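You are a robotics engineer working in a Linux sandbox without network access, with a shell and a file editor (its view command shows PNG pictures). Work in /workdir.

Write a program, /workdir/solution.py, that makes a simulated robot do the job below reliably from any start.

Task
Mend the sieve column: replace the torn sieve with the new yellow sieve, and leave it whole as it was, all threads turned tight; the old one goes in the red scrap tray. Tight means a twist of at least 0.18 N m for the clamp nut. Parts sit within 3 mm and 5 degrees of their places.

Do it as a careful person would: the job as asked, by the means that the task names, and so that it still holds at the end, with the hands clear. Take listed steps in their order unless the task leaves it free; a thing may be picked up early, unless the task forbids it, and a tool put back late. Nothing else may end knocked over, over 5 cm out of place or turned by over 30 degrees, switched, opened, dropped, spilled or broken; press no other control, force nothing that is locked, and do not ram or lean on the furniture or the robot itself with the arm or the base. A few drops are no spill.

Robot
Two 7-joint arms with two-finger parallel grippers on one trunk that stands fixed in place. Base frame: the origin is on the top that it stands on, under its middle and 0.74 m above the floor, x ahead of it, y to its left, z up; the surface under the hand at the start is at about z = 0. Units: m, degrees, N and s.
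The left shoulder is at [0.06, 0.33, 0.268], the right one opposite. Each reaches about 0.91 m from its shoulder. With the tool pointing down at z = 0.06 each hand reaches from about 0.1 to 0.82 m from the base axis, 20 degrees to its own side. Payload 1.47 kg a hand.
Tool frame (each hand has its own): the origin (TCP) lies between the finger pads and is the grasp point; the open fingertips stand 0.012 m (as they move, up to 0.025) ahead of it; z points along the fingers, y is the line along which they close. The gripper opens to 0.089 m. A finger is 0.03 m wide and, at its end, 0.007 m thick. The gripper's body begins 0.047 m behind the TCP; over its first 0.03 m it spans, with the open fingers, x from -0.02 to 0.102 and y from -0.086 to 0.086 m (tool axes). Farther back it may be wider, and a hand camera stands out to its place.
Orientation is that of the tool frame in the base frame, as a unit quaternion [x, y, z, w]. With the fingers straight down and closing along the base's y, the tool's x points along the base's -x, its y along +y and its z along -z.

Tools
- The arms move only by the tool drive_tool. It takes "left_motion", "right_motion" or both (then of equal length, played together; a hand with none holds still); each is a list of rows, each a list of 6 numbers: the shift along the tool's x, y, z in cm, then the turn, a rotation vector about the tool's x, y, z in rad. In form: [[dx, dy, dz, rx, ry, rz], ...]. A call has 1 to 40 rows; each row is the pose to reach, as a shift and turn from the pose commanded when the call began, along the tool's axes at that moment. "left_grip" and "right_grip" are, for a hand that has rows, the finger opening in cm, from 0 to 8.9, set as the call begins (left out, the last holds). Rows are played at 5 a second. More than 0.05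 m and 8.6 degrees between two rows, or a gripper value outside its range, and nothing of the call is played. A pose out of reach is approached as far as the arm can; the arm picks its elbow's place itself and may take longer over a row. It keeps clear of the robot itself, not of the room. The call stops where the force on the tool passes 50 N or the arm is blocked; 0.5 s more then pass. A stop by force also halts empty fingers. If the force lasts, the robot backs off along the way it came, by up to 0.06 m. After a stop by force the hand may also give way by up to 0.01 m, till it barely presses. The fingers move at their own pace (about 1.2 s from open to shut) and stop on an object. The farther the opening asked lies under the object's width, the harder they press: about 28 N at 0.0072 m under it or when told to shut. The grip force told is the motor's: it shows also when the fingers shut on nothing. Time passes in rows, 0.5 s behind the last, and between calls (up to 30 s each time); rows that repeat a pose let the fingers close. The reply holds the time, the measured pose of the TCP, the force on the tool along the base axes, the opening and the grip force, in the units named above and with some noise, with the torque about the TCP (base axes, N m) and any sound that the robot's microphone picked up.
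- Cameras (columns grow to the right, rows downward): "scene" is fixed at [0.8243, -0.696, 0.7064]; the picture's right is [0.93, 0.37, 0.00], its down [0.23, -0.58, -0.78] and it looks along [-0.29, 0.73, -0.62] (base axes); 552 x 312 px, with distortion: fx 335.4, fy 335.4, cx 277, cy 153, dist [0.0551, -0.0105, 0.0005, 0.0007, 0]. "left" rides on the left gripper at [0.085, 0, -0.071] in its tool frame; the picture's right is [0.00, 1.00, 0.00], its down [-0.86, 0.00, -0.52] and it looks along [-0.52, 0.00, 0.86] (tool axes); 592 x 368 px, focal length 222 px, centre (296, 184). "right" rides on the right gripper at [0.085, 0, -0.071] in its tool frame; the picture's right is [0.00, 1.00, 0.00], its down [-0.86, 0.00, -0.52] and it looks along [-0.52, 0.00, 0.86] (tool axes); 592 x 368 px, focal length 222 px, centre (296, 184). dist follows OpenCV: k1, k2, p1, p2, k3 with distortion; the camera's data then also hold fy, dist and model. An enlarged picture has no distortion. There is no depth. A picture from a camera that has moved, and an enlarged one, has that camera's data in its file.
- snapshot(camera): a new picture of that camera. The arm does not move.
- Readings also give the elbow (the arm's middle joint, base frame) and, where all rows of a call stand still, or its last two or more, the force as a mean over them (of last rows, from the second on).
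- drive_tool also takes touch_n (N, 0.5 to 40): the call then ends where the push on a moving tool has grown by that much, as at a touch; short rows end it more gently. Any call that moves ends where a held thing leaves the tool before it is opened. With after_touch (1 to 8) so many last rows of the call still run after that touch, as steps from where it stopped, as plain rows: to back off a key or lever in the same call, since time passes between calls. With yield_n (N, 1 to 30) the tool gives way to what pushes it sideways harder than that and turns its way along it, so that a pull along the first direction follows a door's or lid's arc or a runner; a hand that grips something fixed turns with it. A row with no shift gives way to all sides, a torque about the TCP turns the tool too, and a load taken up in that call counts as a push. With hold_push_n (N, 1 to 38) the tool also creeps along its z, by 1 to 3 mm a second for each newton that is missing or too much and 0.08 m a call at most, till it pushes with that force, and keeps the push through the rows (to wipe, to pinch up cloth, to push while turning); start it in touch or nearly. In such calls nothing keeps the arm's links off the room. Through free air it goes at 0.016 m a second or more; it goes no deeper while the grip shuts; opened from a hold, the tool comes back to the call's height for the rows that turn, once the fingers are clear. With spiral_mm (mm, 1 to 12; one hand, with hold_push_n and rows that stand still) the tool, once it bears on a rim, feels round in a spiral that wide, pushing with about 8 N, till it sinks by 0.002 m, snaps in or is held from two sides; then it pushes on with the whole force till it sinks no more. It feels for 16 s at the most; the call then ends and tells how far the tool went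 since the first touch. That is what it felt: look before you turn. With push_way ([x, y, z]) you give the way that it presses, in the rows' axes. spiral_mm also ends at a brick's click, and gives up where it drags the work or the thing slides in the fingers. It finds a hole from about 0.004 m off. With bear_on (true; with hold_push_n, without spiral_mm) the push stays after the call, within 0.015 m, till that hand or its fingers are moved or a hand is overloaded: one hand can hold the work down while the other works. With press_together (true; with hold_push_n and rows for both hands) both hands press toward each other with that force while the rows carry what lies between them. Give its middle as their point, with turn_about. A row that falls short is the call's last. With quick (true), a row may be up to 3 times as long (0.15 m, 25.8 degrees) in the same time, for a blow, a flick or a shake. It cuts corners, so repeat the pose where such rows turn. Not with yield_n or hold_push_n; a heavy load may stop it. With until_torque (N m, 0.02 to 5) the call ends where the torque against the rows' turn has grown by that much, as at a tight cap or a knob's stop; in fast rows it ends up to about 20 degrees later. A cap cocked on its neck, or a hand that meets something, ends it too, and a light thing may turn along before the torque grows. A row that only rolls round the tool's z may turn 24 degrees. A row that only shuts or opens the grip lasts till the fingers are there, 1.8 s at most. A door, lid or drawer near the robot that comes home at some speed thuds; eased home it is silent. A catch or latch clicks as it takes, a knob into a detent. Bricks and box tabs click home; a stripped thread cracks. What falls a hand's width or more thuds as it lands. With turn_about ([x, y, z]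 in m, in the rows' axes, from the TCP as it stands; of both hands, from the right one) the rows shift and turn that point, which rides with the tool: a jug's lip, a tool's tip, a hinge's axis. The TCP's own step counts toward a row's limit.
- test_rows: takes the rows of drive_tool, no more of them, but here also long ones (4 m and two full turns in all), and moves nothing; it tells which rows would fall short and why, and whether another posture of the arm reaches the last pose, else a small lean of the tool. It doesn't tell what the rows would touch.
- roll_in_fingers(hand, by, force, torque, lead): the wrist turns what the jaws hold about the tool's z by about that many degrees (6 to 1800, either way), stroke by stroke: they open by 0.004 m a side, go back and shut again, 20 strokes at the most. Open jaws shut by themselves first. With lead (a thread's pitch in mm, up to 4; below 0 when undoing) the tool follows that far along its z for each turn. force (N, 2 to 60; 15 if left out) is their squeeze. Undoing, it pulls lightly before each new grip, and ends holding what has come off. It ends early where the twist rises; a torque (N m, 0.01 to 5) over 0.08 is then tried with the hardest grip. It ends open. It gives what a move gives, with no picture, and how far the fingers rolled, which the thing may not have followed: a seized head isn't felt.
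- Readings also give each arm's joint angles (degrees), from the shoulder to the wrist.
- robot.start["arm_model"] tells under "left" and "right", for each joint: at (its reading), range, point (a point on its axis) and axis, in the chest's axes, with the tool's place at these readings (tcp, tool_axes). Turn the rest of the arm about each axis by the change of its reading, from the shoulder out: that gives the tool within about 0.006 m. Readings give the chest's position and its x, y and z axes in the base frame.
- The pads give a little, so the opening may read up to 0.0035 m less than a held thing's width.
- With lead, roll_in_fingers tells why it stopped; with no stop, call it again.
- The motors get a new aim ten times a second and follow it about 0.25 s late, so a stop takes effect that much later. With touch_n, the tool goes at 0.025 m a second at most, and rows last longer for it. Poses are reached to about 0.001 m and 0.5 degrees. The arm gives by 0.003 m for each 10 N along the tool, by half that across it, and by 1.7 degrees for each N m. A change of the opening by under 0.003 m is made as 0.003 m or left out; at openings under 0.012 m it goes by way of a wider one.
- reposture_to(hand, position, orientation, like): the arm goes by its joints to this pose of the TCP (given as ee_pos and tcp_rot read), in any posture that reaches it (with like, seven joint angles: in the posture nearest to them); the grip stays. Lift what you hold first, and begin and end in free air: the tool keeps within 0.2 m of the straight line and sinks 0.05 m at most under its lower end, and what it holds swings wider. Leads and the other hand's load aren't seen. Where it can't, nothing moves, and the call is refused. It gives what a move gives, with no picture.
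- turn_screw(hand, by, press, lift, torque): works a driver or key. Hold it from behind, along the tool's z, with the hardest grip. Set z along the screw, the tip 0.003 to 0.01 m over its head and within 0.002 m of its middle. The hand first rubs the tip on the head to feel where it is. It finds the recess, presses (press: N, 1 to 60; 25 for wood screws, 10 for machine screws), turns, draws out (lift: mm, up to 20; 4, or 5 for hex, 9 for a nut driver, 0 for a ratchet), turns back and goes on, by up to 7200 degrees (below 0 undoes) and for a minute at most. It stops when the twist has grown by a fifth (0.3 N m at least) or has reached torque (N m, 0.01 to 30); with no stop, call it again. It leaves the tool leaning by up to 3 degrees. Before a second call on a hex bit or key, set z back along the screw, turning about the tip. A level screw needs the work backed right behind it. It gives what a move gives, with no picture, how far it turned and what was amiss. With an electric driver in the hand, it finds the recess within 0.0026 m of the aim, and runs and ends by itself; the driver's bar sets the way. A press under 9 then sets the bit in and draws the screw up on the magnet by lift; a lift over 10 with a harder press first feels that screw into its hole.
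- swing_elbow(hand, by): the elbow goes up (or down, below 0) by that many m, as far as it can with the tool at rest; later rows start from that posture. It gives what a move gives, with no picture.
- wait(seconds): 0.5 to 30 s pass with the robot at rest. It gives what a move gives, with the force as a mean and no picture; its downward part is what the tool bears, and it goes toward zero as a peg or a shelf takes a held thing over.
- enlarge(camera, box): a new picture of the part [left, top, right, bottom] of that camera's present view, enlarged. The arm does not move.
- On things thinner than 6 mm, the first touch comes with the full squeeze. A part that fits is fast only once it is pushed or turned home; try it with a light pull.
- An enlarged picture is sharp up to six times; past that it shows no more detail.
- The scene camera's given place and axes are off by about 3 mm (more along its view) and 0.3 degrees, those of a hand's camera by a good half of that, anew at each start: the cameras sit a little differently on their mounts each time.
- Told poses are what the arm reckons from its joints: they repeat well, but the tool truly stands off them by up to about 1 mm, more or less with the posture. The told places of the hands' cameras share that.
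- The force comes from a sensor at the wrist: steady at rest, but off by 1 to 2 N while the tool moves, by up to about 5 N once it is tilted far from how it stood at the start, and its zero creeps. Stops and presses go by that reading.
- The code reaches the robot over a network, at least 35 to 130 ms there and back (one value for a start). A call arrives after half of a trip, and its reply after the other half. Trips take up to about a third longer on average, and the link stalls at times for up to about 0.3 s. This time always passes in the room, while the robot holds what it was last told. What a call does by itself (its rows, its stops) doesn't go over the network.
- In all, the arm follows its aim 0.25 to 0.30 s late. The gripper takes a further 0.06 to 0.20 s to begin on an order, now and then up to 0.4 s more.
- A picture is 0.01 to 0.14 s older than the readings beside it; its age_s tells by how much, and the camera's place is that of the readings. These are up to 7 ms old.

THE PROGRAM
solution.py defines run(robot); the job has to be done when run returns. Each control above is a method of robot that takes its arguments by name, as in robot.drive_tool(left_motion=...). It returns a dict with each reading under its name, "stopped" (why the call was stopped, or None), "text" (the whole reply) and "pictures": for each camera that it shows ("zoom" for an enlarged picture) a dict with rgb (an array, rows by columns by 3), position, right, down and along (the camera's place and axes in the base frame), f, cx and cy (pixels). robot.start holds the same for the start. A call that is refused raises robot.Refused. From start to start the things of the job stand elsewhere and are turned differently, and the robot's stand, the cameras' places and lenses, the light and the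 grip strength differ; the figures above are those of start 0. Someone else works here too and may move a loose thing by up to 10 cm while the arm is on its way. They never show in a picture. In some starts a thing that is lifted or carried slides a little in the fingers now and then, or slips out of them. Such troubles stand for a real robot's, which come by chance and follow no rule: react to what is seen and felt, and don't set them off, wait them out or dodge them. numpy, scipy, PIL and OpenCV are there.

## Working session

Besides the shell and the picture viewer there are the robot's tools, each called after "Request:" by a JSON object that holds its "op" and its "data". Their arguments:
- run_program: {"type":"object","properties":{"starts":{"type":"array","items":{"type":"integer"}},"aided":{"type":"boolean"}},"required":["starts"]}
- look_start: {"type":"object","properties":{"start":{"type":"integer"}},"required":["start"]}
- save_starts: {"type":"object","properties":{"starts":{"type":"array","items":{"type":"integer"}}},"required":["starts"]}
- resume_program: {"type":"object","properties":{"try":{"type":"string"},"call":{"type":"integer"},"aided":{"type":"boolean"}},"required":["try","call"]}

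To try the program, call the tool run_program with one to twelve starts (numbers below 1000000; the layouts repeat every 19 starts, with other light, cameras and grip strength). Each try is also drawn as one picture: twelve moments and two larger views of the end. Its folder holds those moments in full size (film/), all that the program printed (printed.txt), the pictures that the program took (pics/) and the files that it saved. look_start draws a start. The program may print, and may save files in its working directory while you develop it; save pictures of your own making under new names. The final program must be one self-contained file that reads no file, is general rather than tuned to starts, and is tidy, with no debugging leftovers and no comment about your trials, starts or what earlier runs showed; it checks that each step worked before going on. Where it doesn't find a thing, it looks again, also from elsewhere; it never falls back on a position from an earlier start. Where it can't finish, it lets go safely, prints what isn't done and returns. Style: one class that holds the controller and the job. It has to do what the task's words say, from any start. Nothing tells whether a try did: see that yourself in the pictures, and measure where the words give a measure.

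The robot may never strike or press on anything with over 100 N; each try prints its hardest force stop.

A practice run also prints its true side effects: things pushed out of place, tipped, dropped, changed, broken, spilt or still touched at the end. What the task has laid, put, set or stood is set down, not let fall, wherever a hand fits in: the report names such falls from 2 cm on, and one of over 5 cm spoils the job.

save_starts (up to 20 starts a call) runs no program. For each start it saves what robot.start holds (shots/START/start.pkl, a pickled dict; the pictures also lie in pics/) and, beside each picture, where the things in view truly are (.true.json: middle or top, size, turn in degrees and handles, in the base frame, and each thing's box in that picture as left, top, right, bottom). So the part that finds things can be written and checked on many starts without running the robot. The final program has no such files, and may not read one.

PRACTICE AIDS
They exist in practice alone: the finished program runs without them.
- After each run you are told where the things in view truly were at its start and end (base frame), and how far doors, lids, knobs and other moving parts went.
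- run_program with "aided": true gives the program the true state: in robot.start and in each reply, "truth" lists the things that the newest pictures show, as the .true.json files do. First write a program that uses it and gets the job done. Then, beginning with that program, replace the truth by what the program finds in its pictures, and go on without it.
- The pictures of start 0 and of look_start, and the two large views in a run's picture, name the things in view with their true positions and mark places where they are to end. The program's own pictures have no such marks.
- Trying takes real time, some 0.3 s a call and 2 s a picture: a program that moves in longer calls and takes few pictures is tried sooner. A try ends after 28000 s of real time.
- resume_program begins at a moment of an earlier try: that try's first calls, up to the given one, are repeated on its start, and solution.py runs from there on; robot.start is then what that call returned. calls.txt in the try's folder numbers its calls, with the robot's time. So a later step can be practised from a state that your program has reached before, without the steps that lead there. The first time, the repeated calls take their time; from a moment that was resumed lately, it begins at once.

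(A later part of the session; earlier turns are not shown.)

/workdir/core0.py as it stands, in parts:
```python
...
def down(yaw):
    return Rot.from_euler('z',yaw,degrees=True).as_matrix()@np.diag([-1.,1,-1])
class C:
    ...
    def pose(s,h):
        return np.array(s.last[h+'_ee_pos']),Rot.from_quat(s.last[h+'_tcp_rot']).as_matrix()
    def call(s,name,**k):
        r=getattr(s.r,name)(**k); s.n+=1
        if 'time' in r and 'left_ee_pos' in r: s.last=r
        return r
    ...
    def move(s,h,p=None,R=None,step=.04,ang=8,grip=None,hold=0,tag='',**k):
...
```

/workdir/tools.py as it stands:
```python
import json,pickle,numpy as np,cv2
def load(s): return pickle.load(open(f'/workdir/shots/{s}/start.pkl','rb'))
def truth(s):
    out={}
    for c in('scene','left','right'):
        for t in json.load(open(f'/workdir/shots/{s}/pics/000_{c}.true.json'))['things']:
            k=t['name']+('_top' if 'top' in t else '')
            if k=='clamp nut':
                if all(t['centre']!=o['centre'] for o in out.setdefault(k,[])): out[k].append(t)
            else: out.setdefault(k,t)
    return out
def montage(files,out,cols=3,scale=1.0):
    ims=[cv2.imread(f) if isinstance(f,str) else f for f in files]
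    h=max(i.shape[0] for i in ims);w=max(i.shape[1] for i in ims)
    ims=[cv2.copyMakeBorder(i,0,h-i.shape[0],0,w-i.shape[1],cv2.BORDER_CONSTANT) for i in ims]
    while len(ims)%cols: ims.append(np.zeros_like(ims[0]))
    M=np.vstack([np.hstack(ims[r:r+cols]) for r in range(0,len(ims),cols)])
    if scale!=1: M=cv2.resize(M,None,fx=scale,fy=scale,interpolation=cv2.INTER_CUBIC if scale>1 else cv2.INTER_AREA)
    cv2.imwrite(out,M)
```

Request:
{"op": "run_program", "data": {"starts": [19,20,21,22,23,24,25,26,27,28,29,30], "aided": true}}

```text
start 19: the program ran to its end; ended at 153 s after 118 calls; force stops 0; side effects: none; picture: runs/011_start19/film.png
truly, at the start (base frame, m): sieve clamp middle [0.599, -0.101, 0.091], turned 65.0 degrees; white fines pan middle [0.599, -0.101, 0.029], turned 65.0 degrees; blue sieve middle [0.599, -0.101, 0.053], turned 65.0 degrees; green sieve middle [0.599, -0.101, 0.077], turned 65.0 degrees; yellow sieve middle [0.55, 0.29, 0.021], turned 85.0 degrees; red sieve middle [0.599, -0.101, 0.125], turned 65.0 degrees; sieve cover middle [0.599, -0.101, 0.146], turned 65.0 degrees; clamp bar middle [0.599, -0.101, 0.164], turned 65.0 degrees; clamp nut middle [0.571, -0.161, 0.179], turned 65.0 degrees; clamp nut middle [0.626, -0.041, 0.179], turned 65.0 degrees; torn sieve middle [0.599, -0.101, 0.101], turned 65.0 degrees; red scrap tray top [0.547, -0.3, 0.004], turned 95.0 degrees; leaflet middle [0.23, -0.013, 0.133], turned 95.0 degrees; drying pan middle [0.31, -0.315, 0.012], turned -79.0 degrees
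truly, at the end (base frame, m): sieve clamp middle [0.599, -0.101, 0.091], turned 65.0 degrees; white fines pan middle [0.599, -0.101, 0.029], turned 65.0 degrees; blue sieve middle [0.599, -0.101, 0.053], turned 65.0 degrees; green sieve middle [0.599, -0.101, 0.077], turned 65.0 degrees; yellow sieve middle [0.551, 0.29, 0.021], turned 85.0 degrees; red sieve middle [0.599, -0.101, 0.125], turned 65.0 degrees; sieve cover middle [0.599, -0.101, 0.146], turned 65.0 degrees; clamp bar middle [0.599, -0.101, 0.164], turned 65.0 degrees; clamp nut middle [0.571, -0.161, 0.179], turned 65.0 degrees; clamp nut middle [0.626, -0.041, 0.179], turned 65.0 degrees; torn sieve middle [0.599, -0.101, 0.101], turned 65.0 degrees; red scrap tray top [0.547, -0.3, 0.004], turned 95.0 degrees; sieve board middle [0.515, 0.329, 0.007], turned 85.0 degrees; drying pan middle [0.31, -0.315, 0.012], turned -79.0 degrees; support block middle [0.169, -0.475, 0.015], turned 178.0 degrees; red scrap tray middle [0.547, -0.3, 0.015], turned 95.0 degrees

start 20: the program ran to its end; ended at 139 s after 117 calls; force stops 0; side effects: none; picture: runs/011_start20/film.png
truly, at the start (base frame, m): sieve clamp middle [0.535, 0.098, 0.091], turned 138.0 degrees; white fines pan middle [0.535, 0.098, 0.029], turned 138.0 degrees; blue sieve middle [0.535, 0.098, 0.053], turned 138.0 degrees; green sieve middle [0.535, 0.098, 0.077], turned 138.0 degrees; yellow sieve middle [0.508, 0.324, 0.021], turned 90.0 degrees; red sieve middle [0.535, 0.098, 0.125], turned 138.0 degrees; sieve cover middle [0.535, 0.098, 0.146], turned 138.0 degrees; clamp bar middle [0.535, 0.098, 0.164], turned 138.0 degrees; clamp nut middle [0.584, 0.053, 0.179], turned 138.0 degrees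; clamp nut middle [0.486, 0.142, 0.179], turned 138.0 degrees; torn sieve middle [0.535, 0.098, 0.101], turned 138.0 degrees; red scrap tray top [0.493, -0.278, 0.004], turned 85.0 degrees; leaflet middle [0.21, 0.023, 0.133], turned 97.0 degrees; drying pan middle [0.26, -0.265, 0.012], turned -79.0 degrees; red scrap tray middle [0.493, -0.278, 0.015], turned 85.0 degrees; sieve board middle [0.47, 0.36, 0.007], turned 90.0 degrees
truly, at the end (base frame, m): sieve clamp middle [0.535, 0.098, 0.091], turned 138.0 degrees; white fines pan middle [0.535, 0.098, 0.029], turned 138.0 degrees; blue sieve middle [0.535, 0.098, 0.053], turned 138.0 degrees; green sieve middle [0.535, 0.098, 0.077], turned 138.0 degrees; yellow sieve middle [0.508, 0.322, 0.021], turned 90.0 degrees; red sieve middle [0.535, 0.098, 0.125], turned 138.0 degrees; sieve cover middle [0.535, 0.098, 0.146], turned 138.0 degrees; clamp bar middle [0.535, 0.098, 0.164], turned 138.0 degrees; clamp nut middle [0.584, 0.053, 0.179], turned 138.0 degrees; clamp nut middle [0.486, 0.142, 0.179], turned 138.0 degrees; torn sieve middle [0.535, 0.098, 0.101], turned 138.0 degrees; red scrap tray top [0.493, -0.278, 0.004], turned 85.0 degrees; sieve board middle [0.47, 0.36, 0.007], turned 90.0 degrees; drying pan middle [0.26, -0.265, 0.012], turned -79.0 degrees; support block middle [0.119, -0.425, 0.015], turned 178.0 degrees; red scrap tray middle [0.493, -0.278, 0.015], turned 85.0 degrees

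start 21: the program ran to its end; ended at 154 s after 118 calls; force stops 0; side effects: none; picture: runs/011_start21/film.png
truly, at the start (base frame, m): sieve clamp middle [0.511, -0.116, 0.091], turned 35.0 degrees; white fines pan middle [0.511, -0.116, 0.029], turned 35.0 degrees; blue sieve middle [0.511, -0.116, 0.053], turned 35.0 degrees; green sieve middle [0.511, -0.116, 0.077], turned 35.0 degrees; yellow sieve middle [0.476, 0.295, 0.021], turned 91.0 degrees; red sieve middle [0.511, -0.116, 0.125], turned 35.0 degrees; sieve cover middle [0.511, -0.116, 0.146], turned 35.0 degrees; clamp bar middle [0.511, -0.116, 0.164], turned 35.0 degrees; clamp nut middle [0.458, -0.154, 0.179], turned 35.0 degrees; clamp nut middle [0.565, -0.078, 0.179], turned 35.0 degrees; torn sieve middle [0.511, -0.116, 0.101], turned 35.0 degrees; red scrap tray top [0.486, -0.31, 0.004], turned 74.0 degrees; leaflet middle [0.187, -0.02, 0.133], turned 94.0 degrees; drying pan middle [0.26, -0.315, 0.012], turned -79.0 degrees; red scrap tray middle [0.486, -0.31, 0.015], turned 74.0 degrees; sieve board middle [0.437, 0.33, 0.007], turned 91.0 degrees
truly, at the end (base frame, m): sieve clamp middle [0.511, -0.116, 0.091], turned 35.0 degrees; white fines pan middle [0.511, -0.116, 0.029], turned 35.0 degrees; blue sieve middle [0.511, -0.116, 0.053], turned 35.0 degrees; green sieve middle [0.511, -0.116, 0.077], turned 35.0 degrees; yellow sieve middle [0.475, 0.293, 0.021], turned 91.0 degrees; red sieve middle [0.511, -0.116, 0.125], turned 35.0 degrees; sieve cover middle [0.511, -0.116, 0.146], turned 35.0 degrees; clamp bar middle [0.511, -0.116, 0.164], turned 35.0 degrees; clamp nut middle [0.458, -0.154, 0.179], turned 35.0 degrees; clamp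 nut middle [0.565, -0.078, 0.179], turned 35.0 degrees; torn sieve middle [0.511, -0.116, 0.101], turned 35.0 degrees; red scrap tray top [0.486, -0.31, 0.004], turned 74.0 degrees; sieve board middle [0.437, 0.33, 0.007], turned 91.0 degrees; drying pan middle [0.26, -0.315, 0.012], turned -79.0 degrees; support block middle [0.119, -0.475, 0.015], turned 178.0 degrees; red scrap tray middle [0.486, -0.31, 0.015], turned 74.0 degrees

start 22: the program ran to its end; ended at 143 s after 117 calls; force stops 0; side effects: none; picture: runs/011_start22/film.png
truly, at the start (base frame, m): sieve clamp middle [0.488, 0.15, 0.091], turned 148.0 degrees; white fines pan middle [0.488, 0.15, 0.029], turned 148.0 degrees; blue sieve middle [0.488, 0.15, 0.053], turned 148.0 degrees; green sieve middle [0.488, 0.15, 0.077], turned 148.0 degrees; yellow sieve middle [0.485, 0.357, 0.021], turned 88.0 degrees; red sieve middle [0.488, 0.15, 0.125], turned 148.0 degrees; sieve cover middle [0.488, 0.15, 0.146], turned 148.0 degrees; clamp bar middle [0.488, 0.15, 0.164], turned 148.0 degrees; clamp nut middle [0.544, 0.114, 0.179], turned 148.0 degrees; clamp nut middle [0.433, 0.185, 0.179], turned 148.0 degrees; torn sieve middle [0.488, 0.15, 0.101], turned 148.0 degrees; red scrap tray top [0.501, -0.218, 0.004], turned 110.0 degrees; red scrap tray middle [0.501, -0.218, 0.015], turned 110.0 degrees; drying pan middle [0.26, -0.265, 0.012], turned -79.0 degrees; leaflet middle [0.174, 0.059, 0.133], turned 90.0 degrees
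truly, at the end (base frame, m): sieve clamp middle [0.488, 0.15, 0.091], turned 148.0 degrees; white fines pan middle [0.488, 0.15, 0.029], turned 148.0 degrees; blue sieve middle [0.488, 0.15, 0.053], turned 148.0 degrees; green sieve middle [0.488, 0.15, 0.077], turned 148.0 degrees; yellow sieve middle [0.486, 0.359, 0.021], turned 86.0 degrees; red sieve middle [0.488, 0.15, 0.125], turned 148.0 degrees; sieve cover middle [0.488, 0.15, 0.146], turned 148.0 degrees; clamp bar middle [0.488, 0.15, 0.164], turned 148.0 degrees; clamp nut middle [0.544, 0.114, 0.179], turned 148.0 degrees; clamp nut middle [0.433, 0.185, 0.179], turned 148.0 degrees; torn sieve middle [0.488, 0.15, 0.101], turned 148.0 degrees; red scrap tray top [0.501, -0.218, 0.004], turned 110.0 degrees; sieve board middle [0.448, 0.394, 0.007], turned 88.0 degrees; drying pan middle [0.26, -0.265, 0.012], turned -79.0 degrees; support block middle [0.12, -0.425, 0.015], turned 178.0 degrees; leaflet middle [0.174, 0.059, 0.133], turned 90.0 degrees

start 23: the program ran to its end; ended at 145 s after 118 calls; force stops 0; side effects: none; picture: runs/011_start23/film.png
truly, at the start (base frame, m): sieve clamp middle [0.517, -0.131, 0.091], turned 107.0 degrees; white fines pan middle [0.517, -0.131, 0.029], turned 107.0 degrees; blue sieve middle [0.517, -0.131, 0.053], turned 107.0 degrees; green sieve middle [0.517, -0.131, 0.077], turned 107.0 degrees; yellow sieve middle [0.559, 0.186, 0.021], turned 81.0 degrees; red sieve middle [0.517, -0.131, 0.125], turned 107.0 degrees; sieve cover middle [0.517, -0.131, 0.146], turned 107.0 degrees; clamp bar middle [0.517, -0.131, 0.164], turned 107.0 degrees; clamp nut middle [0.536, -0.194, 0.179], turned 107.0 degrees; clamp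 nut middle [0.497, -0.068, 0.179], turned 107.0 degrees; torn sieve middle [0.517, -0.131, 0.101], turned 107.0 degrees; red scrap tray top [0.529, -0.386, 0.004], turned 97.0 degrees; leaflet middle [0.246, -0.129, 0.133], turned 84.0 degrees
truly, at the end (base frame, m): sieve clamp middle [0.517, -0.131, 0.091], turned 107.0 degrees; white fines pan middle [0.517, -0.131, 0.029], turned 107.0 degrees; blue sieve middle [0.517, -0.131, 0.053], turned 107.0 degrees; green sieve middle [0.517, -0.131, 0.077], turned 107.0 degrees; yellow sieve middle [0.556, 0.186, 0.021], turned 79.0 degrees; red sieve middle [0.517, -0.131, 0.125], turned 107.0 degrees; sieve cover middle [0.517, -0.131, 0.146], turned 107.0 degrees; clamp bar middle [0.517, -0.131, 0.164], turned 107.0 degrees; clamp nut middle [0.536, -0.194, 0.179], turned 107.0 degrees; clamp nut middle [0.497, -0.068, 0.179], turned 107.0 degrees; torn sieve middle [0.517, -0.131, 0.101], turned 107.0 degrees; red scrap tray top [0.529, -0.386, 0.004], turned 97.0 degrees; sieve board middle [0.528, 0.228, 0.007], turned 81.0 degrees; drying pan middle [0.31, -0.415, 0.012], turned -79.0 degrees; support block middle [0.169, -0.575, 0.015], turned 178.0 degrees; leaflet middle [0.246, -0.129, 0.133], turned 84.0 degrees

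start 24: the program ran to its end; ended at 133 s after 114 calls; force stops 0; side effects: none; picture: runs/011_start24/film.png
truly, at the start (base frame, m): sieve clamp middle [0.56, 0.015, 0.091], turned 132.0 degrees; white fines pan middle [0.56, 0.015, 0.029], turned 132.0 degrees; blue sieve middle [0.56, 0.015, 0.053], turned 132.0 degrees; green sieve middle [0.56, 0.015, 0.077], turned 132.0 degrees; yellow sieve middle [0.549, 0.315, 0.021], turned 93.0 degrees; red sieve middle [0.56, 0.015, 0.125], turned 132.0 degrees; sieve cover middle [0.56, 0.015, 0.146], turned 132.0 degrees; clamp bar middle [0.56, 0.015, 0.164], turned 132.0 degrees; clamp nut middle [0.604, -0.034, 0.179], turned 132.0 degrees; clamp nut middle [0.516, 0.064, 0.179], turned 132.0 degrees; torn sieve middle [0.56, 0.015, 0.101], turned 132.0 degrees; red scrap tray top [0.529, -0.271, 0.004], turned 104.0 degrees; leaflet middle [0.218, -0.017, 0.133], turned 84.0 degrees; drying pan middle [0.31, -0.315, 0.012], turned -79.0 degrees; red scrap tray middle [0.529, -0.271, 0.015], turned 104.0 degrees
truly, at the end (base frame, m): sieve clamp middle [0.56, 0.015, 0.091], turned 132.0 degrees; white fines pan middle [0.56, 0.015, 0.029], turned 132.0 degrees; blue sieve middle [0.56, 0.015, 0.053], turned 132.0 degrees; green sieve middle [0.56, 0.015, 0.077], turned 132.0 degrees; yellow sieve middle [0.52, 0.307, 0.021], turned -157.0 degrees; red sieve middle [0.56, 0.015, 0.125], turned 132.0 degrees; sieve cover middle [0.56, 0.015, 0.146], turned 132.0 degrees; clamp bar middle [0.56, 0.015, 0.164], turned 132.0 degrees; clamp nut middle [0.604, -0.034, 0.179], turned 132.0 degrees; clamp nut middle [0.516, 0.064, 0.179], turned 132.0 degrees; torn sieve middle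 [0.56, 0.015, 0.101], turned 132.0 degrees; red scrap tray top [0.529, -0.271, 0.004], turned 104.0 degrees; sieve board middle [0.509, 0.349, 0.007], turned 93.0 degrees; drying pan middle [0.31, -0.315, 0.012], turned -79.0 degrees; support block middle [0.169, -0.475, 0.015], turned 178.0 degrees; red scrap tray middle [0.529, -0.271, 0.015], turned 104.0 degrees

start 25: the program ran to its end; ended at 139 s after 114 calls; force stops 0; side effects: none; picture: runs/011_start25/film.png
truly, at the start (base frame, m): sieve clamp middle [0.556, -0.067, 0.091], turned 140.0 degrees; white fines pan middle [0.556, -0.067, 0.029], turned 140.0 degrees; blue sieve middle [0.556, -0.067, 0.053], turned 140.0 degrees; green sieve middle [0.556, -0.067, 0.077], turned 140.0 degrees; yellow sieve middle [0.531, 0.298, 0.021], turned 91.0 degrees; red sieve middle [0.556, -0.067, 0.125], turned 140.0 degrees; sieve cover middle [0.556, -0.067, 0.146], turned 140.0 degrees; clamp bar middle [0.556, -0.067, 0.164], turned 140.0 degrees; clamp nut middle [0.606, -0.109, 0.179], turned 140.0 degrees; clamp nut middle [0.505, -0.025, 0.179], turned 140.0 degrees; torn sieve middle [0.556, -0.067, 0.101], turned 140.0 degrees; red scrap tray top [0.525, -0.283, 0.004], turned 58.0 degrees; leaflet middle [0.252, -0.016, 0.133], turned 84.0 degrees; drying pan middle [0.31, -0.315, 0.012], turned -79.0 degrees; red scrap tray middle [0.525, -0.283, 0.015], turned 58.0 degrees
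truly, at the end (base frame, m): sieve clamp middle [0.556, -0.067, 0.091], turned 140.0 degrees; white fines pan middle [0.556, -0.067, 0.029], turned 140.0 degrees; blue sieve middle [0.556, -0.067, 0.053], turned 140.0 degrees; green sieve middle [0.556, -0.067, 0.077], turned 140.0 degrees; yellow sieve middle [0.537, 0.301, 0.021], turned 124.0 degrees; red sieve middle [0.556, -0.067, 0.125], turned 140.0 degrees; sieve cover middle [0.556, -0.067, 0.146], turned 140.0 degrees; clamp bar middle [0.556, -0.067, 0.164], turned 140.0 degrees; clamp nut middle [0.606, -0.109, 0.179], turned 140.0 degrees; clamp nut middle [0.505, -0.025, 0.179], turned 140.0 degrees; torn sieve middle [0.556, -0.067, 0.101], turned 140.0 degrees; red scrap tray top [0.525, -0.283, 0.004], turned 58.0 degrees; sieve board middle [0.492, 0.333, 0.007], turned 91.0 degrees; drying pan middle [0.31, -0.315, 0.012], turned -79.0 degrees; support block middle [0.169, -0.475, 0.015], turned 178.0 degrees; red scrap tray middle [0.525, -0.283, 0.015], turned 58.0 degrees

start 26: the program ran to its end; ended at 148 s after 117 calls; force stops 0; side effects: none; picture: runs/011_start26/film.png
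truly, at the start (base frame, m): sieve clamp middle [0.57, 0.05, 0.091], turned 97.0 degrees; white fines pan middle [0.57, 0.05, 0.029], turned 97.0 degrees; blue sieve middle [0.57, 0.05, 0.053], turned 97.0 degrees; green sieve middle [0.57, 0.05, 0.077], turned 97.0 degrees; yellow sieve middle [0.554, 0.31, 0.021], turned 92.0 degrees; red sieve middle [0.57, 0.05, 0.125], turned 97.0 degrees; sieve cover middle [0.57, 0.05, 0.146], turned 97.0 degrees; clamp bar middle [0.57, 0.05, 0.164], turned 97.0 degrees; clamp nut middle [0.578, -0.016, 0.179], turned 97.0 degrees; clamp nut middle [0.562, 0.115, 0.179], turned 97.0 degrees; torn sieve middle [0.57, 0.05, 0.101], turned 97.0 degrees; red scrap tray top [0.527, -0.322, 0.004], turned 104.0 degrees; leaflet middle [0.239, -0.017, 0.133], turned 88.0 degrees
truly, at the end (base frame, m): sieve clamp middle [0.57, 0.05, 0.091], turned 97.0 degrees; white fines pan middle [0.57, 0.05, 0.029], turned 97.0 degrees; blue sieve middle [0.57, 0.05, 0.053], turned 97.0 degrees; green sieve middle [0.57, 0.05, 0.077], turned 97.0 degrees; yellow sieve middle [0.556, 0.309, 0.021], turned 112.0 degrees; red sieve middle [0.57, 0.05, 0.125], turned 97.0 degrees; sieve cover middle [0.57, 0.05, 0.146], turned 97.0 degrees; clamp bar middle [0.57, 0.05, 0.164], turned 97.0 degrees; clamp nut middle [0.578, -0.016, 0.179], turned 97.0 degrees; clamp nut middle [0.562, 0.115, 0.179], turned 97.0 degrees; torn sieve middle [0.57, 0.05, 0.101], turned 97.0 degrees; red scrap tray top [0.527, -0.322, 0.004], turned 104.0 degrees; sieve board middle [0.514, 0.345, 0.007], turned 92.0 degrees; drying pan middle [0.31, -0.315, 0.012], turned -79.0 degrees; support block middle [0.169, -0.475, 0.015], turned 178.0 degrees; red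 scrap tray middle [0.527, -0.322, 0.015], turned 104.0 degrees

start 27: the program ran to its end; ended at 134 s after 110 calls; force stops 0; side effects: none; picture: runs/011_start27/film.png
truly, at the start (base frame, m): sieve clamp middle [0.489, -0.108, 0.091], turned 99.0 degrees; white fines pan middle [0.489, -0.108, 0.029], turned 99.0 degrees; blue sieve middle [0.489, -0.108, 0.053], turned 99.0 degrees; green sieve middle [0.489, -0.108, 0.077], turned 99.0 degrees; yellow sieve middle [0.557, 0.296, 0.021], turned 90.0 degrees; red sieve middle [0.489, -0.108, 0.125], turned 99.0 degrees; sieve cover middle [0.489, -0.108, 0.146], turned 99.0 degrees; clamp bar middle [0.489, -0.108, 0.164], turned 99.0 degrees; clamp nut middle [0.499, -0.174, 0.179], turned 99.0 degrees; clamp nut middle [0.479, -0.043, 0.179], turned 99.0 degrees; torn sieve middle [0.489, -0.108, 0.101], turned 99.0 degrees; red scrap tray top [0.511, -0.31, 0.004], turned 93.0 degrees; leaflet middle [0.246, -0.001, 0.133], turned 94.0 degrees; drying pan middle [0.31, -0.315, 0.012], turned -79.0 degrees; red scrap tray middle [0.511, -0.31, 0.015], turned 93.0 degrees; support block middle [0.169, -0.475, 0.015], turned 178.0 degrees
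truly, at the end (base frame, m): sieve clamp middle [0.489, -0.108, 0.091], turned 99.0 degrees; white fines pan middle [0.489, -0.108, 0.029], turned 99.0 degrees; blue sieve middle [0.489, -0.108, 0.053], turned 99.0 degrees; green sieve middle [0.489, -0.108, 0.077], turned 99.0 degrees; yellow sieve middle [0.575, 0.321, 0.021], turned 125.0 degrees; red sieve middle [0.489, -0.108, 0.125], turned 99.0 degrees; sieve cover middle [0.489, -0.108, 0.146], turned 99.0 degrees; clamp bar middle [0.489, -0.108, 0.164], turned 99.0 degrees; clamp nut middle [0.499, -0.174, 0.179], turned 99.0 degrees; clamp nut middle [0.479, -0.043, 0.179], turned 99.0 degrees; torn sieve middle [0.489, -0.108, 0.101], turned 99.0 degrees; red scrap tray top [0.511, -0.31, 0.004], turned 93.0 degrees; sieve board middle [0.518, 0.332, 0.007], turned 90.0 degrees; drying pan middle [0.31, -0.315, 0.012], turned -79.0 degrees; support block middle [0.169, -0.475, 0.015], turned 178.0 degrees; red scrap tray middle [0.511, -0.31, 0.015], turned 93.0 degrees

start 28: the program ran to its end; ended at 120 s after 103 calls; force stops 0; side effects: none; picture: runs/011_start28/film.png
truly, at the start (base frame, m): sieve clamp middle [0.476, -0.01, 0.091], turned 131.0 degrees; white fines pan middle [0.476, -0.01, 0.029], turned 131.0 degrees; blue sieve middle [0.476, -0.01, 0.053], turned 131.0 degrees; green sieve middle [0.476, -0.01, 0.077], turned 131.0 degrees; yellow sieve middle [0.555, 0.231, 0.021], turned 89.0 degrees; red sieve middle [0.476, -0.01, 0.125], turned 131.0 degrees; sieve cover middle [0.476, -0.01, 0.146], turned 131.0 degrees; clamp bar middle [0.476, -0.01, 0.164], turned 131.0 degrees; clamp nut middle [0.52, -0.06, 0.179], turned 131.0 degrees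; clamp nut middle [0.433, 0.04, 0.179], turned 131.0 degrees; torn sieve middle [0.476, -0.01, 0.101], turned 131.0 degrees; red scrap tray top [0.519, -0.372, 0.004], turned 74.0 degrees; leaflet middle [0.228, -0.059, 0.133], turned 89.0 degrees; sieve board middle [0.517, 0.268, 0.007], turned 89.0 degrees
truly, at the end (base frame, m): sieve clamp middle [0.476, -0.01, 0.091], turned 131.0 degrees; white fines pan middle [0.476, -0.01, 0.029], turned 131.0 degrees; blue sieve middle [0.476, -0.01, 0.053], turned 131.0 degrees; green sieve middle [0.476, -0.01, 0.077], turned 131.0 degrees; yellow sieve middle [0.467, 0.219, 0.021], turned 90.0 degrees; red sieve middle [0.476, -0.01, 0.125], turned 131.0 degrees; sieve cover middle [0.476, -0.01, 0.146], turned 131.0 degrees; clamp bar middle [0.476, -0.01, 0.164], turned 131.0 degrees; clamp nut middle [0.52, -0.06, 0.179], turned 131.0 degrees; clamp nut middle [0.433, 0.04, 0.179], turned 131.0 degrees; torn sieve middle [0.476, -0.01, 0.101], turned 131.0 degrees; red scrap tray top [0.519, -0.372, 0.004], turned 74.0 degrees; sieve board middle [0.517, 0.268, 0.007], turned 89.0 degrees; drying pan middle [0.31, -0.365, 0.012], turned -79.0 degrees; leaflet middle [0.228, -0.059, 0.133], turned 89.0 degrees; support block middle [0.169, -0.525, 0.015], turned 178.0 degrees

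start 29: the program ran to its end; ended at 136 s after 103 calls; force stops 0; side effects: sieves bar is still touched; picture: runs/011_start29/film.png
truly, at the start (base frame, m): sieve clamp middle [0.444, -0.053, 0.091], turned 74.0 degrees; white fines pan middle [0.444, -0.053, 0.029], turned 74.0 degrees; blue sieve middle [0.444, -0.053, 0.053], turned 74.0 degrees; green sieve middle [0.444, -0.053, 0.077], turned 74.0 degrees; yellow sieve middle [0.543, 0.31, 0.021], turned 96.0 degrees; red sieve middle [0.444, -0.053, 0.125], turned 74.0 degrees; sieve cover middle [0.444, -0.053, 0.146], turned 74.0 degrees; clamp bar middle [0.444, -0.053, 0.164], turned 74.0 degrees; clamp nut middle [0.426, -0.116, 0.179], turned 74.0 degrees; clamp nut middle [0.463, 0.011, 0.179], turned 74.0 degrees; torn sieve middle [0.444, -0.053, 0.101], turned 74.0 degrees; red scrap tray top [0.526, -0.284, 0.004], turned 115.0 degrees; leaflet middle [0.22, -0.028, 0.133], turned 85.0 degrees; drying pan middle [0.31, -0.315, 0.012], turned -79.0 degrees
truly, at the end (base frame, m): sieve clamp middle [0.436, -0.103, 0.091], turned 67.0 degrees; white fines pan middle [0.436, -0.103, 0.029], turned 67.0 degrees; blue sieve middle [0.436, -0.103, 0.053], turned 67.0 degrees; green sieve middle [0.436, -0.103, 0.077], turned 67.0 degrees; yellow sieve middle [0.563, -0.043, 0.015], turned 122.0 degrees; red sieve middle [0.436, -0.102, 0.125], turned 68.0 degrees; sieve cover middle [0.436, -0.102, 0.146], turned 70.0 degrees; clamp bar middle [0.436, -0.103, 0.164], turned 67.0 degrees; clamp nut middle [0.41, -0.164, 0.179], turned 67.0 degrees; clamp nut middle [0.462, -0.043, 0.179], turned 67.0 degrees; torn sieve middle [0.436, -0.103, 0.101], turned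 67.0 degrees; red scrap tray top [0.526, -0.284, 0.004], turned 115.0 degrees; red scrap tray middle [0.526, -0.284, 0.015], turned 115.0 degrees; leaflet middle [0.22, -0.028, 0.133], turned 85.0 degrees; drying pan middle [0.31, -0.315, 0.012], turned -79.0 degrees; support block middle [0.17, -0.475, 0.015], turned 178.0 degrees

start 30: the program ran to its end; ended at 147 s after 114 calls; force stops 0; side effects: none; picture: runs/011_start30/film.png
truly, at the start (base frame, m): sieve clamp middle [0.459, -0.075, 0.091], turned 22.0 degrees; white fines pan middle [0.459, -0.075, 0.029], turned 22.0 degrees; blue sieve middle [0.459, -0.075, 0.053], turned 22.0 degrees; green sieve middle [0.459, -0.075, 0.077], turned 22.0 degrees; yellow sieve middle [0.532, 0.305, 0.021], turned 86.0 degrees; red sieve middle [0.459, -0.075, 0.125], turned 22.0 degrees; sieve cover middle [0.459, -0.075, 0.146], turned 22.0 degrees; clamp bar middle [0.459, -0.075, 0.164], turned 22.0 degrees; clamp nut middle [0.397, -0.099, 0.179], turned 22.0 degrees; clamp nut middle [0.52, -0.05, 0.179], turned 22.0 degrees; torn sieve middle [0.459, -0.075, 0.101], turned 22.0 degrees; red scrap tray top [0.536, -0.313, 0.004], turned 101.0 degrees; leaflet middle [0.224, -0.028, 0.133], turned 87.0 degrees; drying pan middle [0.31, -0.315, 0.012], turned -79.0 degrees
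truly, at the end (base frame, m): sieve clamp middle [0.459, -0.075, 0.091], turned 22.0 degrees; white fines pan middle [0.459, -0.075, 0.029], turned 22.0 degrees; blue sieve middle [0.459, -0.075, 0.053], turned 22.0 degrees; green sieve middle [0.459, -0.075, 0.077], turned 22.0 degrees; yellow sieve middle [0.536, 0.305, 0.021], turned 79.0 degrees; red sieve middle [0.459, -0.075, 0.125], turned 22.0 degrees; sieve cover middle [0.459, -0.075, 0.146], turned 22.0 degrees; clamp bar middle [0.459, -0.075, 0.164], turned 22.0 degrees; clamp nut middle [0.397, -0.099, 0.179], turned 22.0 degrees; clamp nut middle [0.52, -0.05, 0.179], turned 22.0 degrees; torn sieve middle [0.459, -0.075, 0.101], turned 22.0 degrees; red scrap tray top [0.536, -0.313, 0.004], turned 101.0 degrees; sieve board middle [0.497, 0.343, 0.007], turned 86.0 degrees; drying pan middle [0.31, -0.315, 0.012], turned -79.0 degrees; support block middle [0.17, -0.475, 0.015], turned 178.0 degrees; red scrap tray middle [0.536, -0.313, 0.015], turned 101.0 degrees
```

```bash
cd /workdir; ls runs/011_start29 | head; for s in 19 20 21 22 23 24 25 26 27 28 29 30; do echo "== $s"; python3 - <<E
import re
prev=None
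for l in open('runs/011_start$s/log.txt'):
    if l.startswith('MOVED'): 
        if 'clamp' in l or 'tray' in l: print('  ',l.strip()[:130])
    elif l.startswith('STOP') and 'as much as was asked' not in l: print('  ',l.strip()[:200])
    elif l.startswith('Y '):
        m=re.match(r'Y (\S+) (\S+) (\[.*?\]) (\S+) (\S+) inhand \[(.*?)\] (\S+) (\S+)',l); tag,t,c,y,ti,ih,ry,op=m.groups()
        c=eval(c); ih=[float(x) for x in ih.split()]; cur=(tag,t,c,float(y),float(ti),ih,float(ry),op)
        if prev:
            if tag.startswith('carry'):
                if max(abs(a-b) for a,b in zip(ih,prev[5]))>1.6 or abs(cur[4]-prev[4])>1 or 1<abs(cur[6]-prev[6])<359: print('   slide',tag,t,prev[5],prev[4],prev[6],'->',ih,cur[4],cur[6],op,c)
            elif not prev[0].startswith('carry') and (max(abs(a-b) for a,b in zip(c,prev[2]))>.004 or abs(cur[3]-prev[3])>3): print('   moved',prev[0],prev[1],tag,t,prev[2],prev[3],'->',c,y,ti)
        prev=cur
E
done
```

```text
calls.txt
film
film.png
log.txt
pics
printed.txt
solution.py
== 19
== 20
== 21
== 22
   slide carry4 117.7 [-0.4, -0.1, 13.8] 0.0 358.0 -> [-1.0, -0.1, 13.5] 0.0 356.0 0.0596 [0.485, 0.359, 0.029]
== 23
== 24
   STOP 53.0 stopped in row 5 (left hand): the held thing left the tool; the commanded pose is now the measured one 0.0163
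   slide carry2 53.0 [1.0, 0.3, 14.0] 0.0 3.0 -> [-28.2, -27.6, 229.0] 0.0 32.0 0.0163 [0.52, 0.279, 0.021]
   STOP 129.1 stopped in row 5 (left hand): the held thing left the tool; the commanded pose is now the measured one 0.0177
   slide carry3 129.1 [-0.1, 0.3, 14.2] 0.0 33.0 -> [-27.1, -1.6, 178.8] 180.0 113.0 0.0177 [0.52, 0.307, 0.021]
== 25
   STOP 134.8 stopped in row 7 (left hand): the held thing left the tool; the commanded pose is now the measured one 0.0408
   slide carry1 134.8 [-0.1, 0.6, 14.5] 0.0 2.0 -> [-2.3, -7.1, 229.1] 1.0 34.0 0.0408 [0.538, 0.301, 0.021]
== 26
   STOP 122.2 stopped in row 7 (left hand): the held thing left the tool; the commanded pose is now the measured one 0.0171
   slide carry4 122.2 [1.5, -0.0, 13.7] 0.0 2.0 -> [1.4, -0.8, 44.6] 0.0 22.0 0.0171 [0.556, 0.309, 0.021]
== 27
   STOP 53.8 stopped in row 7 (left hand): the held thing left the tool; the commanded pose is now the measured one 0.0
   slide carry1 53.8 [0.6, -0.6, 13.7] 0.0 0.0 -> [-3.8, -20.3, 204.5] 0.0 29.0 0.0 [0.577, 0.3, 0.021]
   STOP 67.8 stopped in row 6 (left hand): the held thing left the tool; the commanded pose is now the measured one 0.0136
   slide carry1 67.8 [-0.2, -0.7, 14.1] 0.0 29.0 -> [-19.3, 3.0, 179.8] 0.0 35.0 0.0136 [0.574, 0.32, 0.021]
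== 28
   moved pre 38.9 pre2 44.1 [0.555, 0.231, 0.021] 89.0 -> [0.467, 0.219, 0.021] 90.0 0
== 29
   STOP 79.7 stopped in row 5 (left hand): the held thing left the tool; the commanded pose is now the measured one 0.0196
   slide carry3 79.7 [-0.1, -0.2, 13.1] 0.0 6.0 -> [305.2, -48.2, 203.1] 1.0 20.0 0.0196 [0.554, -0.038, 0.016]
   MOVED pre2 sieve clamp [0.444, -0.053, 0.091] [0.44, -0.111, 0.091] 74.0 62.0
   MOVED pre2 clamp bar [0.444, -0.053, 0.164] [0.44, -0.111, 0.164] 74.0 62.0
   moved pre 83.5 pre2 86.1 [0.555, -0.038, 0.015] 110.0 -> [0.563, -0.045, 0.015] 121.0 0
   MOVED pre2 sieve clamp [0.44, -0.111, 0.091] [0.444, -0.112, 0.091] 62.0 59.0
   MOVED pre2 clamp bar [0.44, -0.111, 0.164] [0.444, -0.112, 0.164] 62.0 59.0
   MOVED carry2 sieve clamp [0.444, -0.113, 0.091] [0.439, -0.106, 0.091] 59.0 64.0
   MOVED carry2 clamp bar [0.444, -0.113, 0.164] [0.439, -0.106, 0.164] 59.0 64.0
== 30
   STOP 56.5 stopped in row 6 (left hand): the held thing left the tool; the commanded pose is now the measured one 0.0424
   slide carry1 56.5 [0.2, -0.4, 14.4] 0.0 356.0 -> [-0.8, -2.7, 193.0] 0.0 349.0 0.0424 [0.535, 0.306, 0.021]
```

```bash
cd /workdir
for s in 24 27 29 26; do echo == $s; grep -B2 -A1 'held thing left' runs/011_start$s/log.txt | grep -v '^stopped\|joints allow\|^--\|^chest' | cut -c1-170 | head -12;  done; grep -A30 '^time' runs/011_start24/log.txt | grep -v '^right\|^chest' | head -12; grep -h 'finger_force' runs/011_start2[4-9]/log.txt | grep left
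```

```text
== 24
Y carry0 49.5 [0.548, 0.314, 0.066] 93.0 0 inhand [ 1.   0.3 14. ] 3 0.06
go left [0.549 0.315 0.25 ] 90 err [-0.5  0.2  0.6] [33.1, 3.3, -32.1, 109.9, 1.9, 67.4, -89.6] [0.127, 0.32, 0.5579]
STOP 53.0 stopped in row 5 (left hand): the held thing left the tool; the commanded pose is now the measured one 0.0163
go left [0.45 0.2  0.25] 90 err [42.8 49.8 -0.1] [37.5, -6.9, -25.8, 120.1, -3.5, 66.4, -76.5] [0.083, 0.341, 0.565]
heard: thud
go left [0.4928 0.2498 0.2499] 90 err [-0.1 -0.3 -0.1] [37.6, -6.9, -25.7, 120.1, -3.5, 66.4, -76.5] [0.083, 0.341, 0.565]
go left [0.45 0.2  0.25] 90 err [ 0.3 -1.2  0.2] [44.0, -12.8, -23.4, 125.5, -5.7, 66.6, -66.5] [0.062, 0.3569, 0.5639]
Y carry2 127.2 [0.45, 0.199, 0.236] 123.0 0 inhand [-0.1  0.3 14.2] 33 0.0588
STOP 129.1 stopped in row 5 (left hand): the held thing left the tool; the commanded pose is now the measured one 0.0177
go left [0.518 0.279 0.2  ] 90 err [ 0.2 -0.4 -0.4] [38.2, 0.2, -31.7, 121.6, -0.3, 58.4, -83.2] [0.1129, 0.3231, 0.5611]
heard: thud
go left [0.5182 0.2786 0.1996] 90 err [-0.5 -0.2 -0.4] [38.2, 0.1, -31.6, 121.7, -0.4, 58.3, -83.1] [0.113, 0.324, 0.561]
== 27
go left [0.557 0.296 0.08 ] 90 err [-0.6 -0.5  0.7] [16.2, 17.6, -12.6, 121.1, 5.4, 41.9, -90.1] [0.1951, 0.302, 0.5318]
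Y carry0 51.5 [0.557, 0.295, 0.067] 90.0 0 inhand [ 0.6 -0.6 13.7] 0 0.06
STOP 53.8 stopped in row 7 (left hand): the held thing left the tool; the commanded pose is now the measured one 0.0
go left [0.557 0.296 0.25 ] 90 err [ -0.3   0.2 -24.5] [16.2, 5.7, -12.7, 110.7, 1.4, 63.7, -87.2] [0.14, 0.3189, 0.5551]
heard: thud
go left [0.5567 0.2962 0.2255] 90 err [ 0.   0.1 -0.4] [16.1, 5.7, -12.7, 110.8, 1.5, 63.7, -87.2] [0.1401, 0.3191, 0.554]
go left [0.577 0.3   0.08 ] 90 err [-0.7 -0.2  0.1] [13.0, 20.7, -10.2, 116.6, 5.3, 43.2, -90.4] [0.21, 0.305, 0.5241]
Y carry0 66.1 [0.577, 0.3, 0.066] 119.0 0 inhand [-0.2 -0.7 14.1] 29 0.0597
STOP 67.8 stopped in row 6 (left hand): the held thing left the tool; the commanded pose is now the measured one 0.0136
go left [0.577 0.3   0.25 ] 90 err [  0.3   0.4 -49.2] [13.0, 10.8, -10.4, 108.4, 2.1, 61.1, -88.3] [0.165, 0.316, 0.5461]
heard: thud
go left [0.5773 0.3004 0.2008] 90 err [-0.1  0.3  0.5] [13.0, 10.8, -10.4, 108.4, 2.0, 61.2, -88.2] [0.165, 0.316, 0.5461]
== 29
go left [0.45 0.2  0.25] 90 err [-1.3 -0.2  0.1] [25.9, -12.4, -6.8, 126.3, -1.8, 65.9, -70.0] [0.0522, 0.341, 0.565]
Y carry2 78.0 [0.449, 0.2, 0.237] 96.0 0 inhand [-0.1 -0.2 13.1] 6 0.0596
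STOP 79.7 stopped in row 5 (left hand): the held thing left the tool; the commanded pose is now the measured one 0.0196
go left [0.543 0.31  0.2  ] 90 err [-37.3 -42.7  19. ] [21.3, -3.3, -13.0, 122.1, -0.9, 60.9, -81.4] [0.0962, 0.3289, 0.5631]
heard: thud
go left [0.5057 0.2673 0.219 ] 90 err [-0.2  0.   0. ] [21.3, -3.3, -13.0, 122.1, -0.8, 61.0, -81.4] [0.0962, 0.3289, 0.5631]
== 26
Y carry2 117.9 [0.45, 0.199, 0.236] 92.0 0 inhand [ 1.5 -0.  13.7] 2 0.06
go left [0.555 0.31  0.2  ] 90 err [ 0.   1.2 -0.2] [40.3, 8.2, -39.8, 114.1, 6.0, 59.7, -92.3] [0.1438, 0.3029, 0.552]
STOP 122.2 stopped in row 7 (left hand): the held thing left the tool; the commanded pose is now the measured one 0.0171
go left [0.555 0.31  0.043] 90 err [ 0.1  0.3 22.6] [36.3, 22.6, -35.0, 121.7, 19.4, 41.1, -101.6] [0.1999, 0.264, 0.5218]
heard: thud
go left [0.5551 0.3103 0.1   ] 90 err [-0.3 -0.5  0.1] [37.8, 18.0, -36.9, 121.0, 15.1, 45.3, -98.6] [0.1831, 0.2748, 0.534]
time: 53.0
left_ee_pos: [0.4928, 0.2498, 0.2499]
left_tcp_rot: [0.708, -0.706, -0.002, -0.001]
left_contact_force: [-0.3, 0.4, -0.2]
left_torque: [-0.06, -0.05, 0.01]
left_opening: 0.0163
left_finger_force: 1.7
left_joint angles: [37.5, -6.9, -25.8, 120.1, -3.5, 66.4, -76.5]
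left_elbow: [0.083, 0.341, 0.565]
left joints allow a turn about the tool's z of: [100.0, -250.0]
heard: thud
stopped in row 5 (left hand): the held thing left the tool; the commanded pose is now the measured one
left_finger_force: 1.7
left_finger_force: 1.2
left_finger_force: 1.4
left_finger_force: 1.6
left_finger_force: 7.3
left_finger_force: 1.4
left_finger_force: 1.2
```

```bash
cd /workdir; cat > e2.py <<'E'
def run(robot):
    c=C(robot); c.quiet=True; h='left'
    log=open('log.txt','w')
    def Y():
        z=c.call('snapshot',camera='scene'); y=[t for t in z['truth'] if t['name']=='yellow sieve']
        if not y: y=[t for t in c.call('snapshot',camera=h)['truth'] if t['name']=='yellow sieve']
        return y[0]
    def note(tag):
        y=Y(); p,R=c.pose(h)
        print(tag,c.last['time'],y['centre'],y['yaw'],y['tilt'],np.round(R.T@(y['centre']-p)*1e3,1),c.last['left_opening'],c.last['left_finger_force'],file=log); return y
    y=Y(); P=np.array(y['centre'])
    c.move(h,[P[0],P[1],.12],down(90),grip=.085)
    for i in range(12):
        y=note('pre'); P=np.array(y['centre'])
        if y['tilt']>5 and y['tilt']<175 or P[2]<0: break
        c.move(h,[P[0],P[1],.08],down(90)); c.move(h,[P[0],P[1],ZG],step=.02); c.move(h,grip=GRIP,hold=5); note('grip')
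        for j,d in enumerate(([0,0,.03],[-.06,0,.03],[0,0,.06],[-.06,0,.06],[0,0,.03],[0,0,.004])):
            r=c.move(h,np.r_[P[:2],ZG]+d,step=.012); note(' carry%d'%j)
            if r['stopped']: print('   STOP',r['stopped'][:60],file=log); break
        else: c.move(h,np.r_[P[:2],ZG-.003],step=.003,touch_n=3)
        c.move(h,grip=.085,hold=4); c.move(h,np.r_[c.cmd[h][0][:2],.1])
    log.close()
ZG=.027;GRIP=0
E
cat core0.py e2.py | sed 's/if s.quiet and not r\[.stopped.\]: return/if s.quiet: return/; /if .sound. in/d' > solution.py
cat > an2.py <<'E'
import sys,re
for d in sys.argv[1:]:
    print('==',d); prev=None;n=0
    for l in open(d+'/log.txt'):
        if 'STOP' in l: continue
        m=re.match(r'\s*(\S+) (\S+) (\[.*?\]) (\S+) (\S+) \[(.*?)\] (\S+) (\S+)',l); tag,t,c,y,ti,ih,op,f=m.groups(); ih=[float(x) for x in ih.split()]
        n+=tag=='grip'
        if tag.startswith('carry') and (max(abs(a-b) for a,b in zip(ih,prev[0]))>1.7 or abs(float(ti)-prev[2])>1 or 1<abs(float(y)-prev[1])<359): print('  lift',n,tag,t,prev,'->',ih,y,ti,op,f)
        prev=(ih,float(y),float(ti),op)
    print('  lifts',n,'t',t)
E
```

```text
(no output)
```

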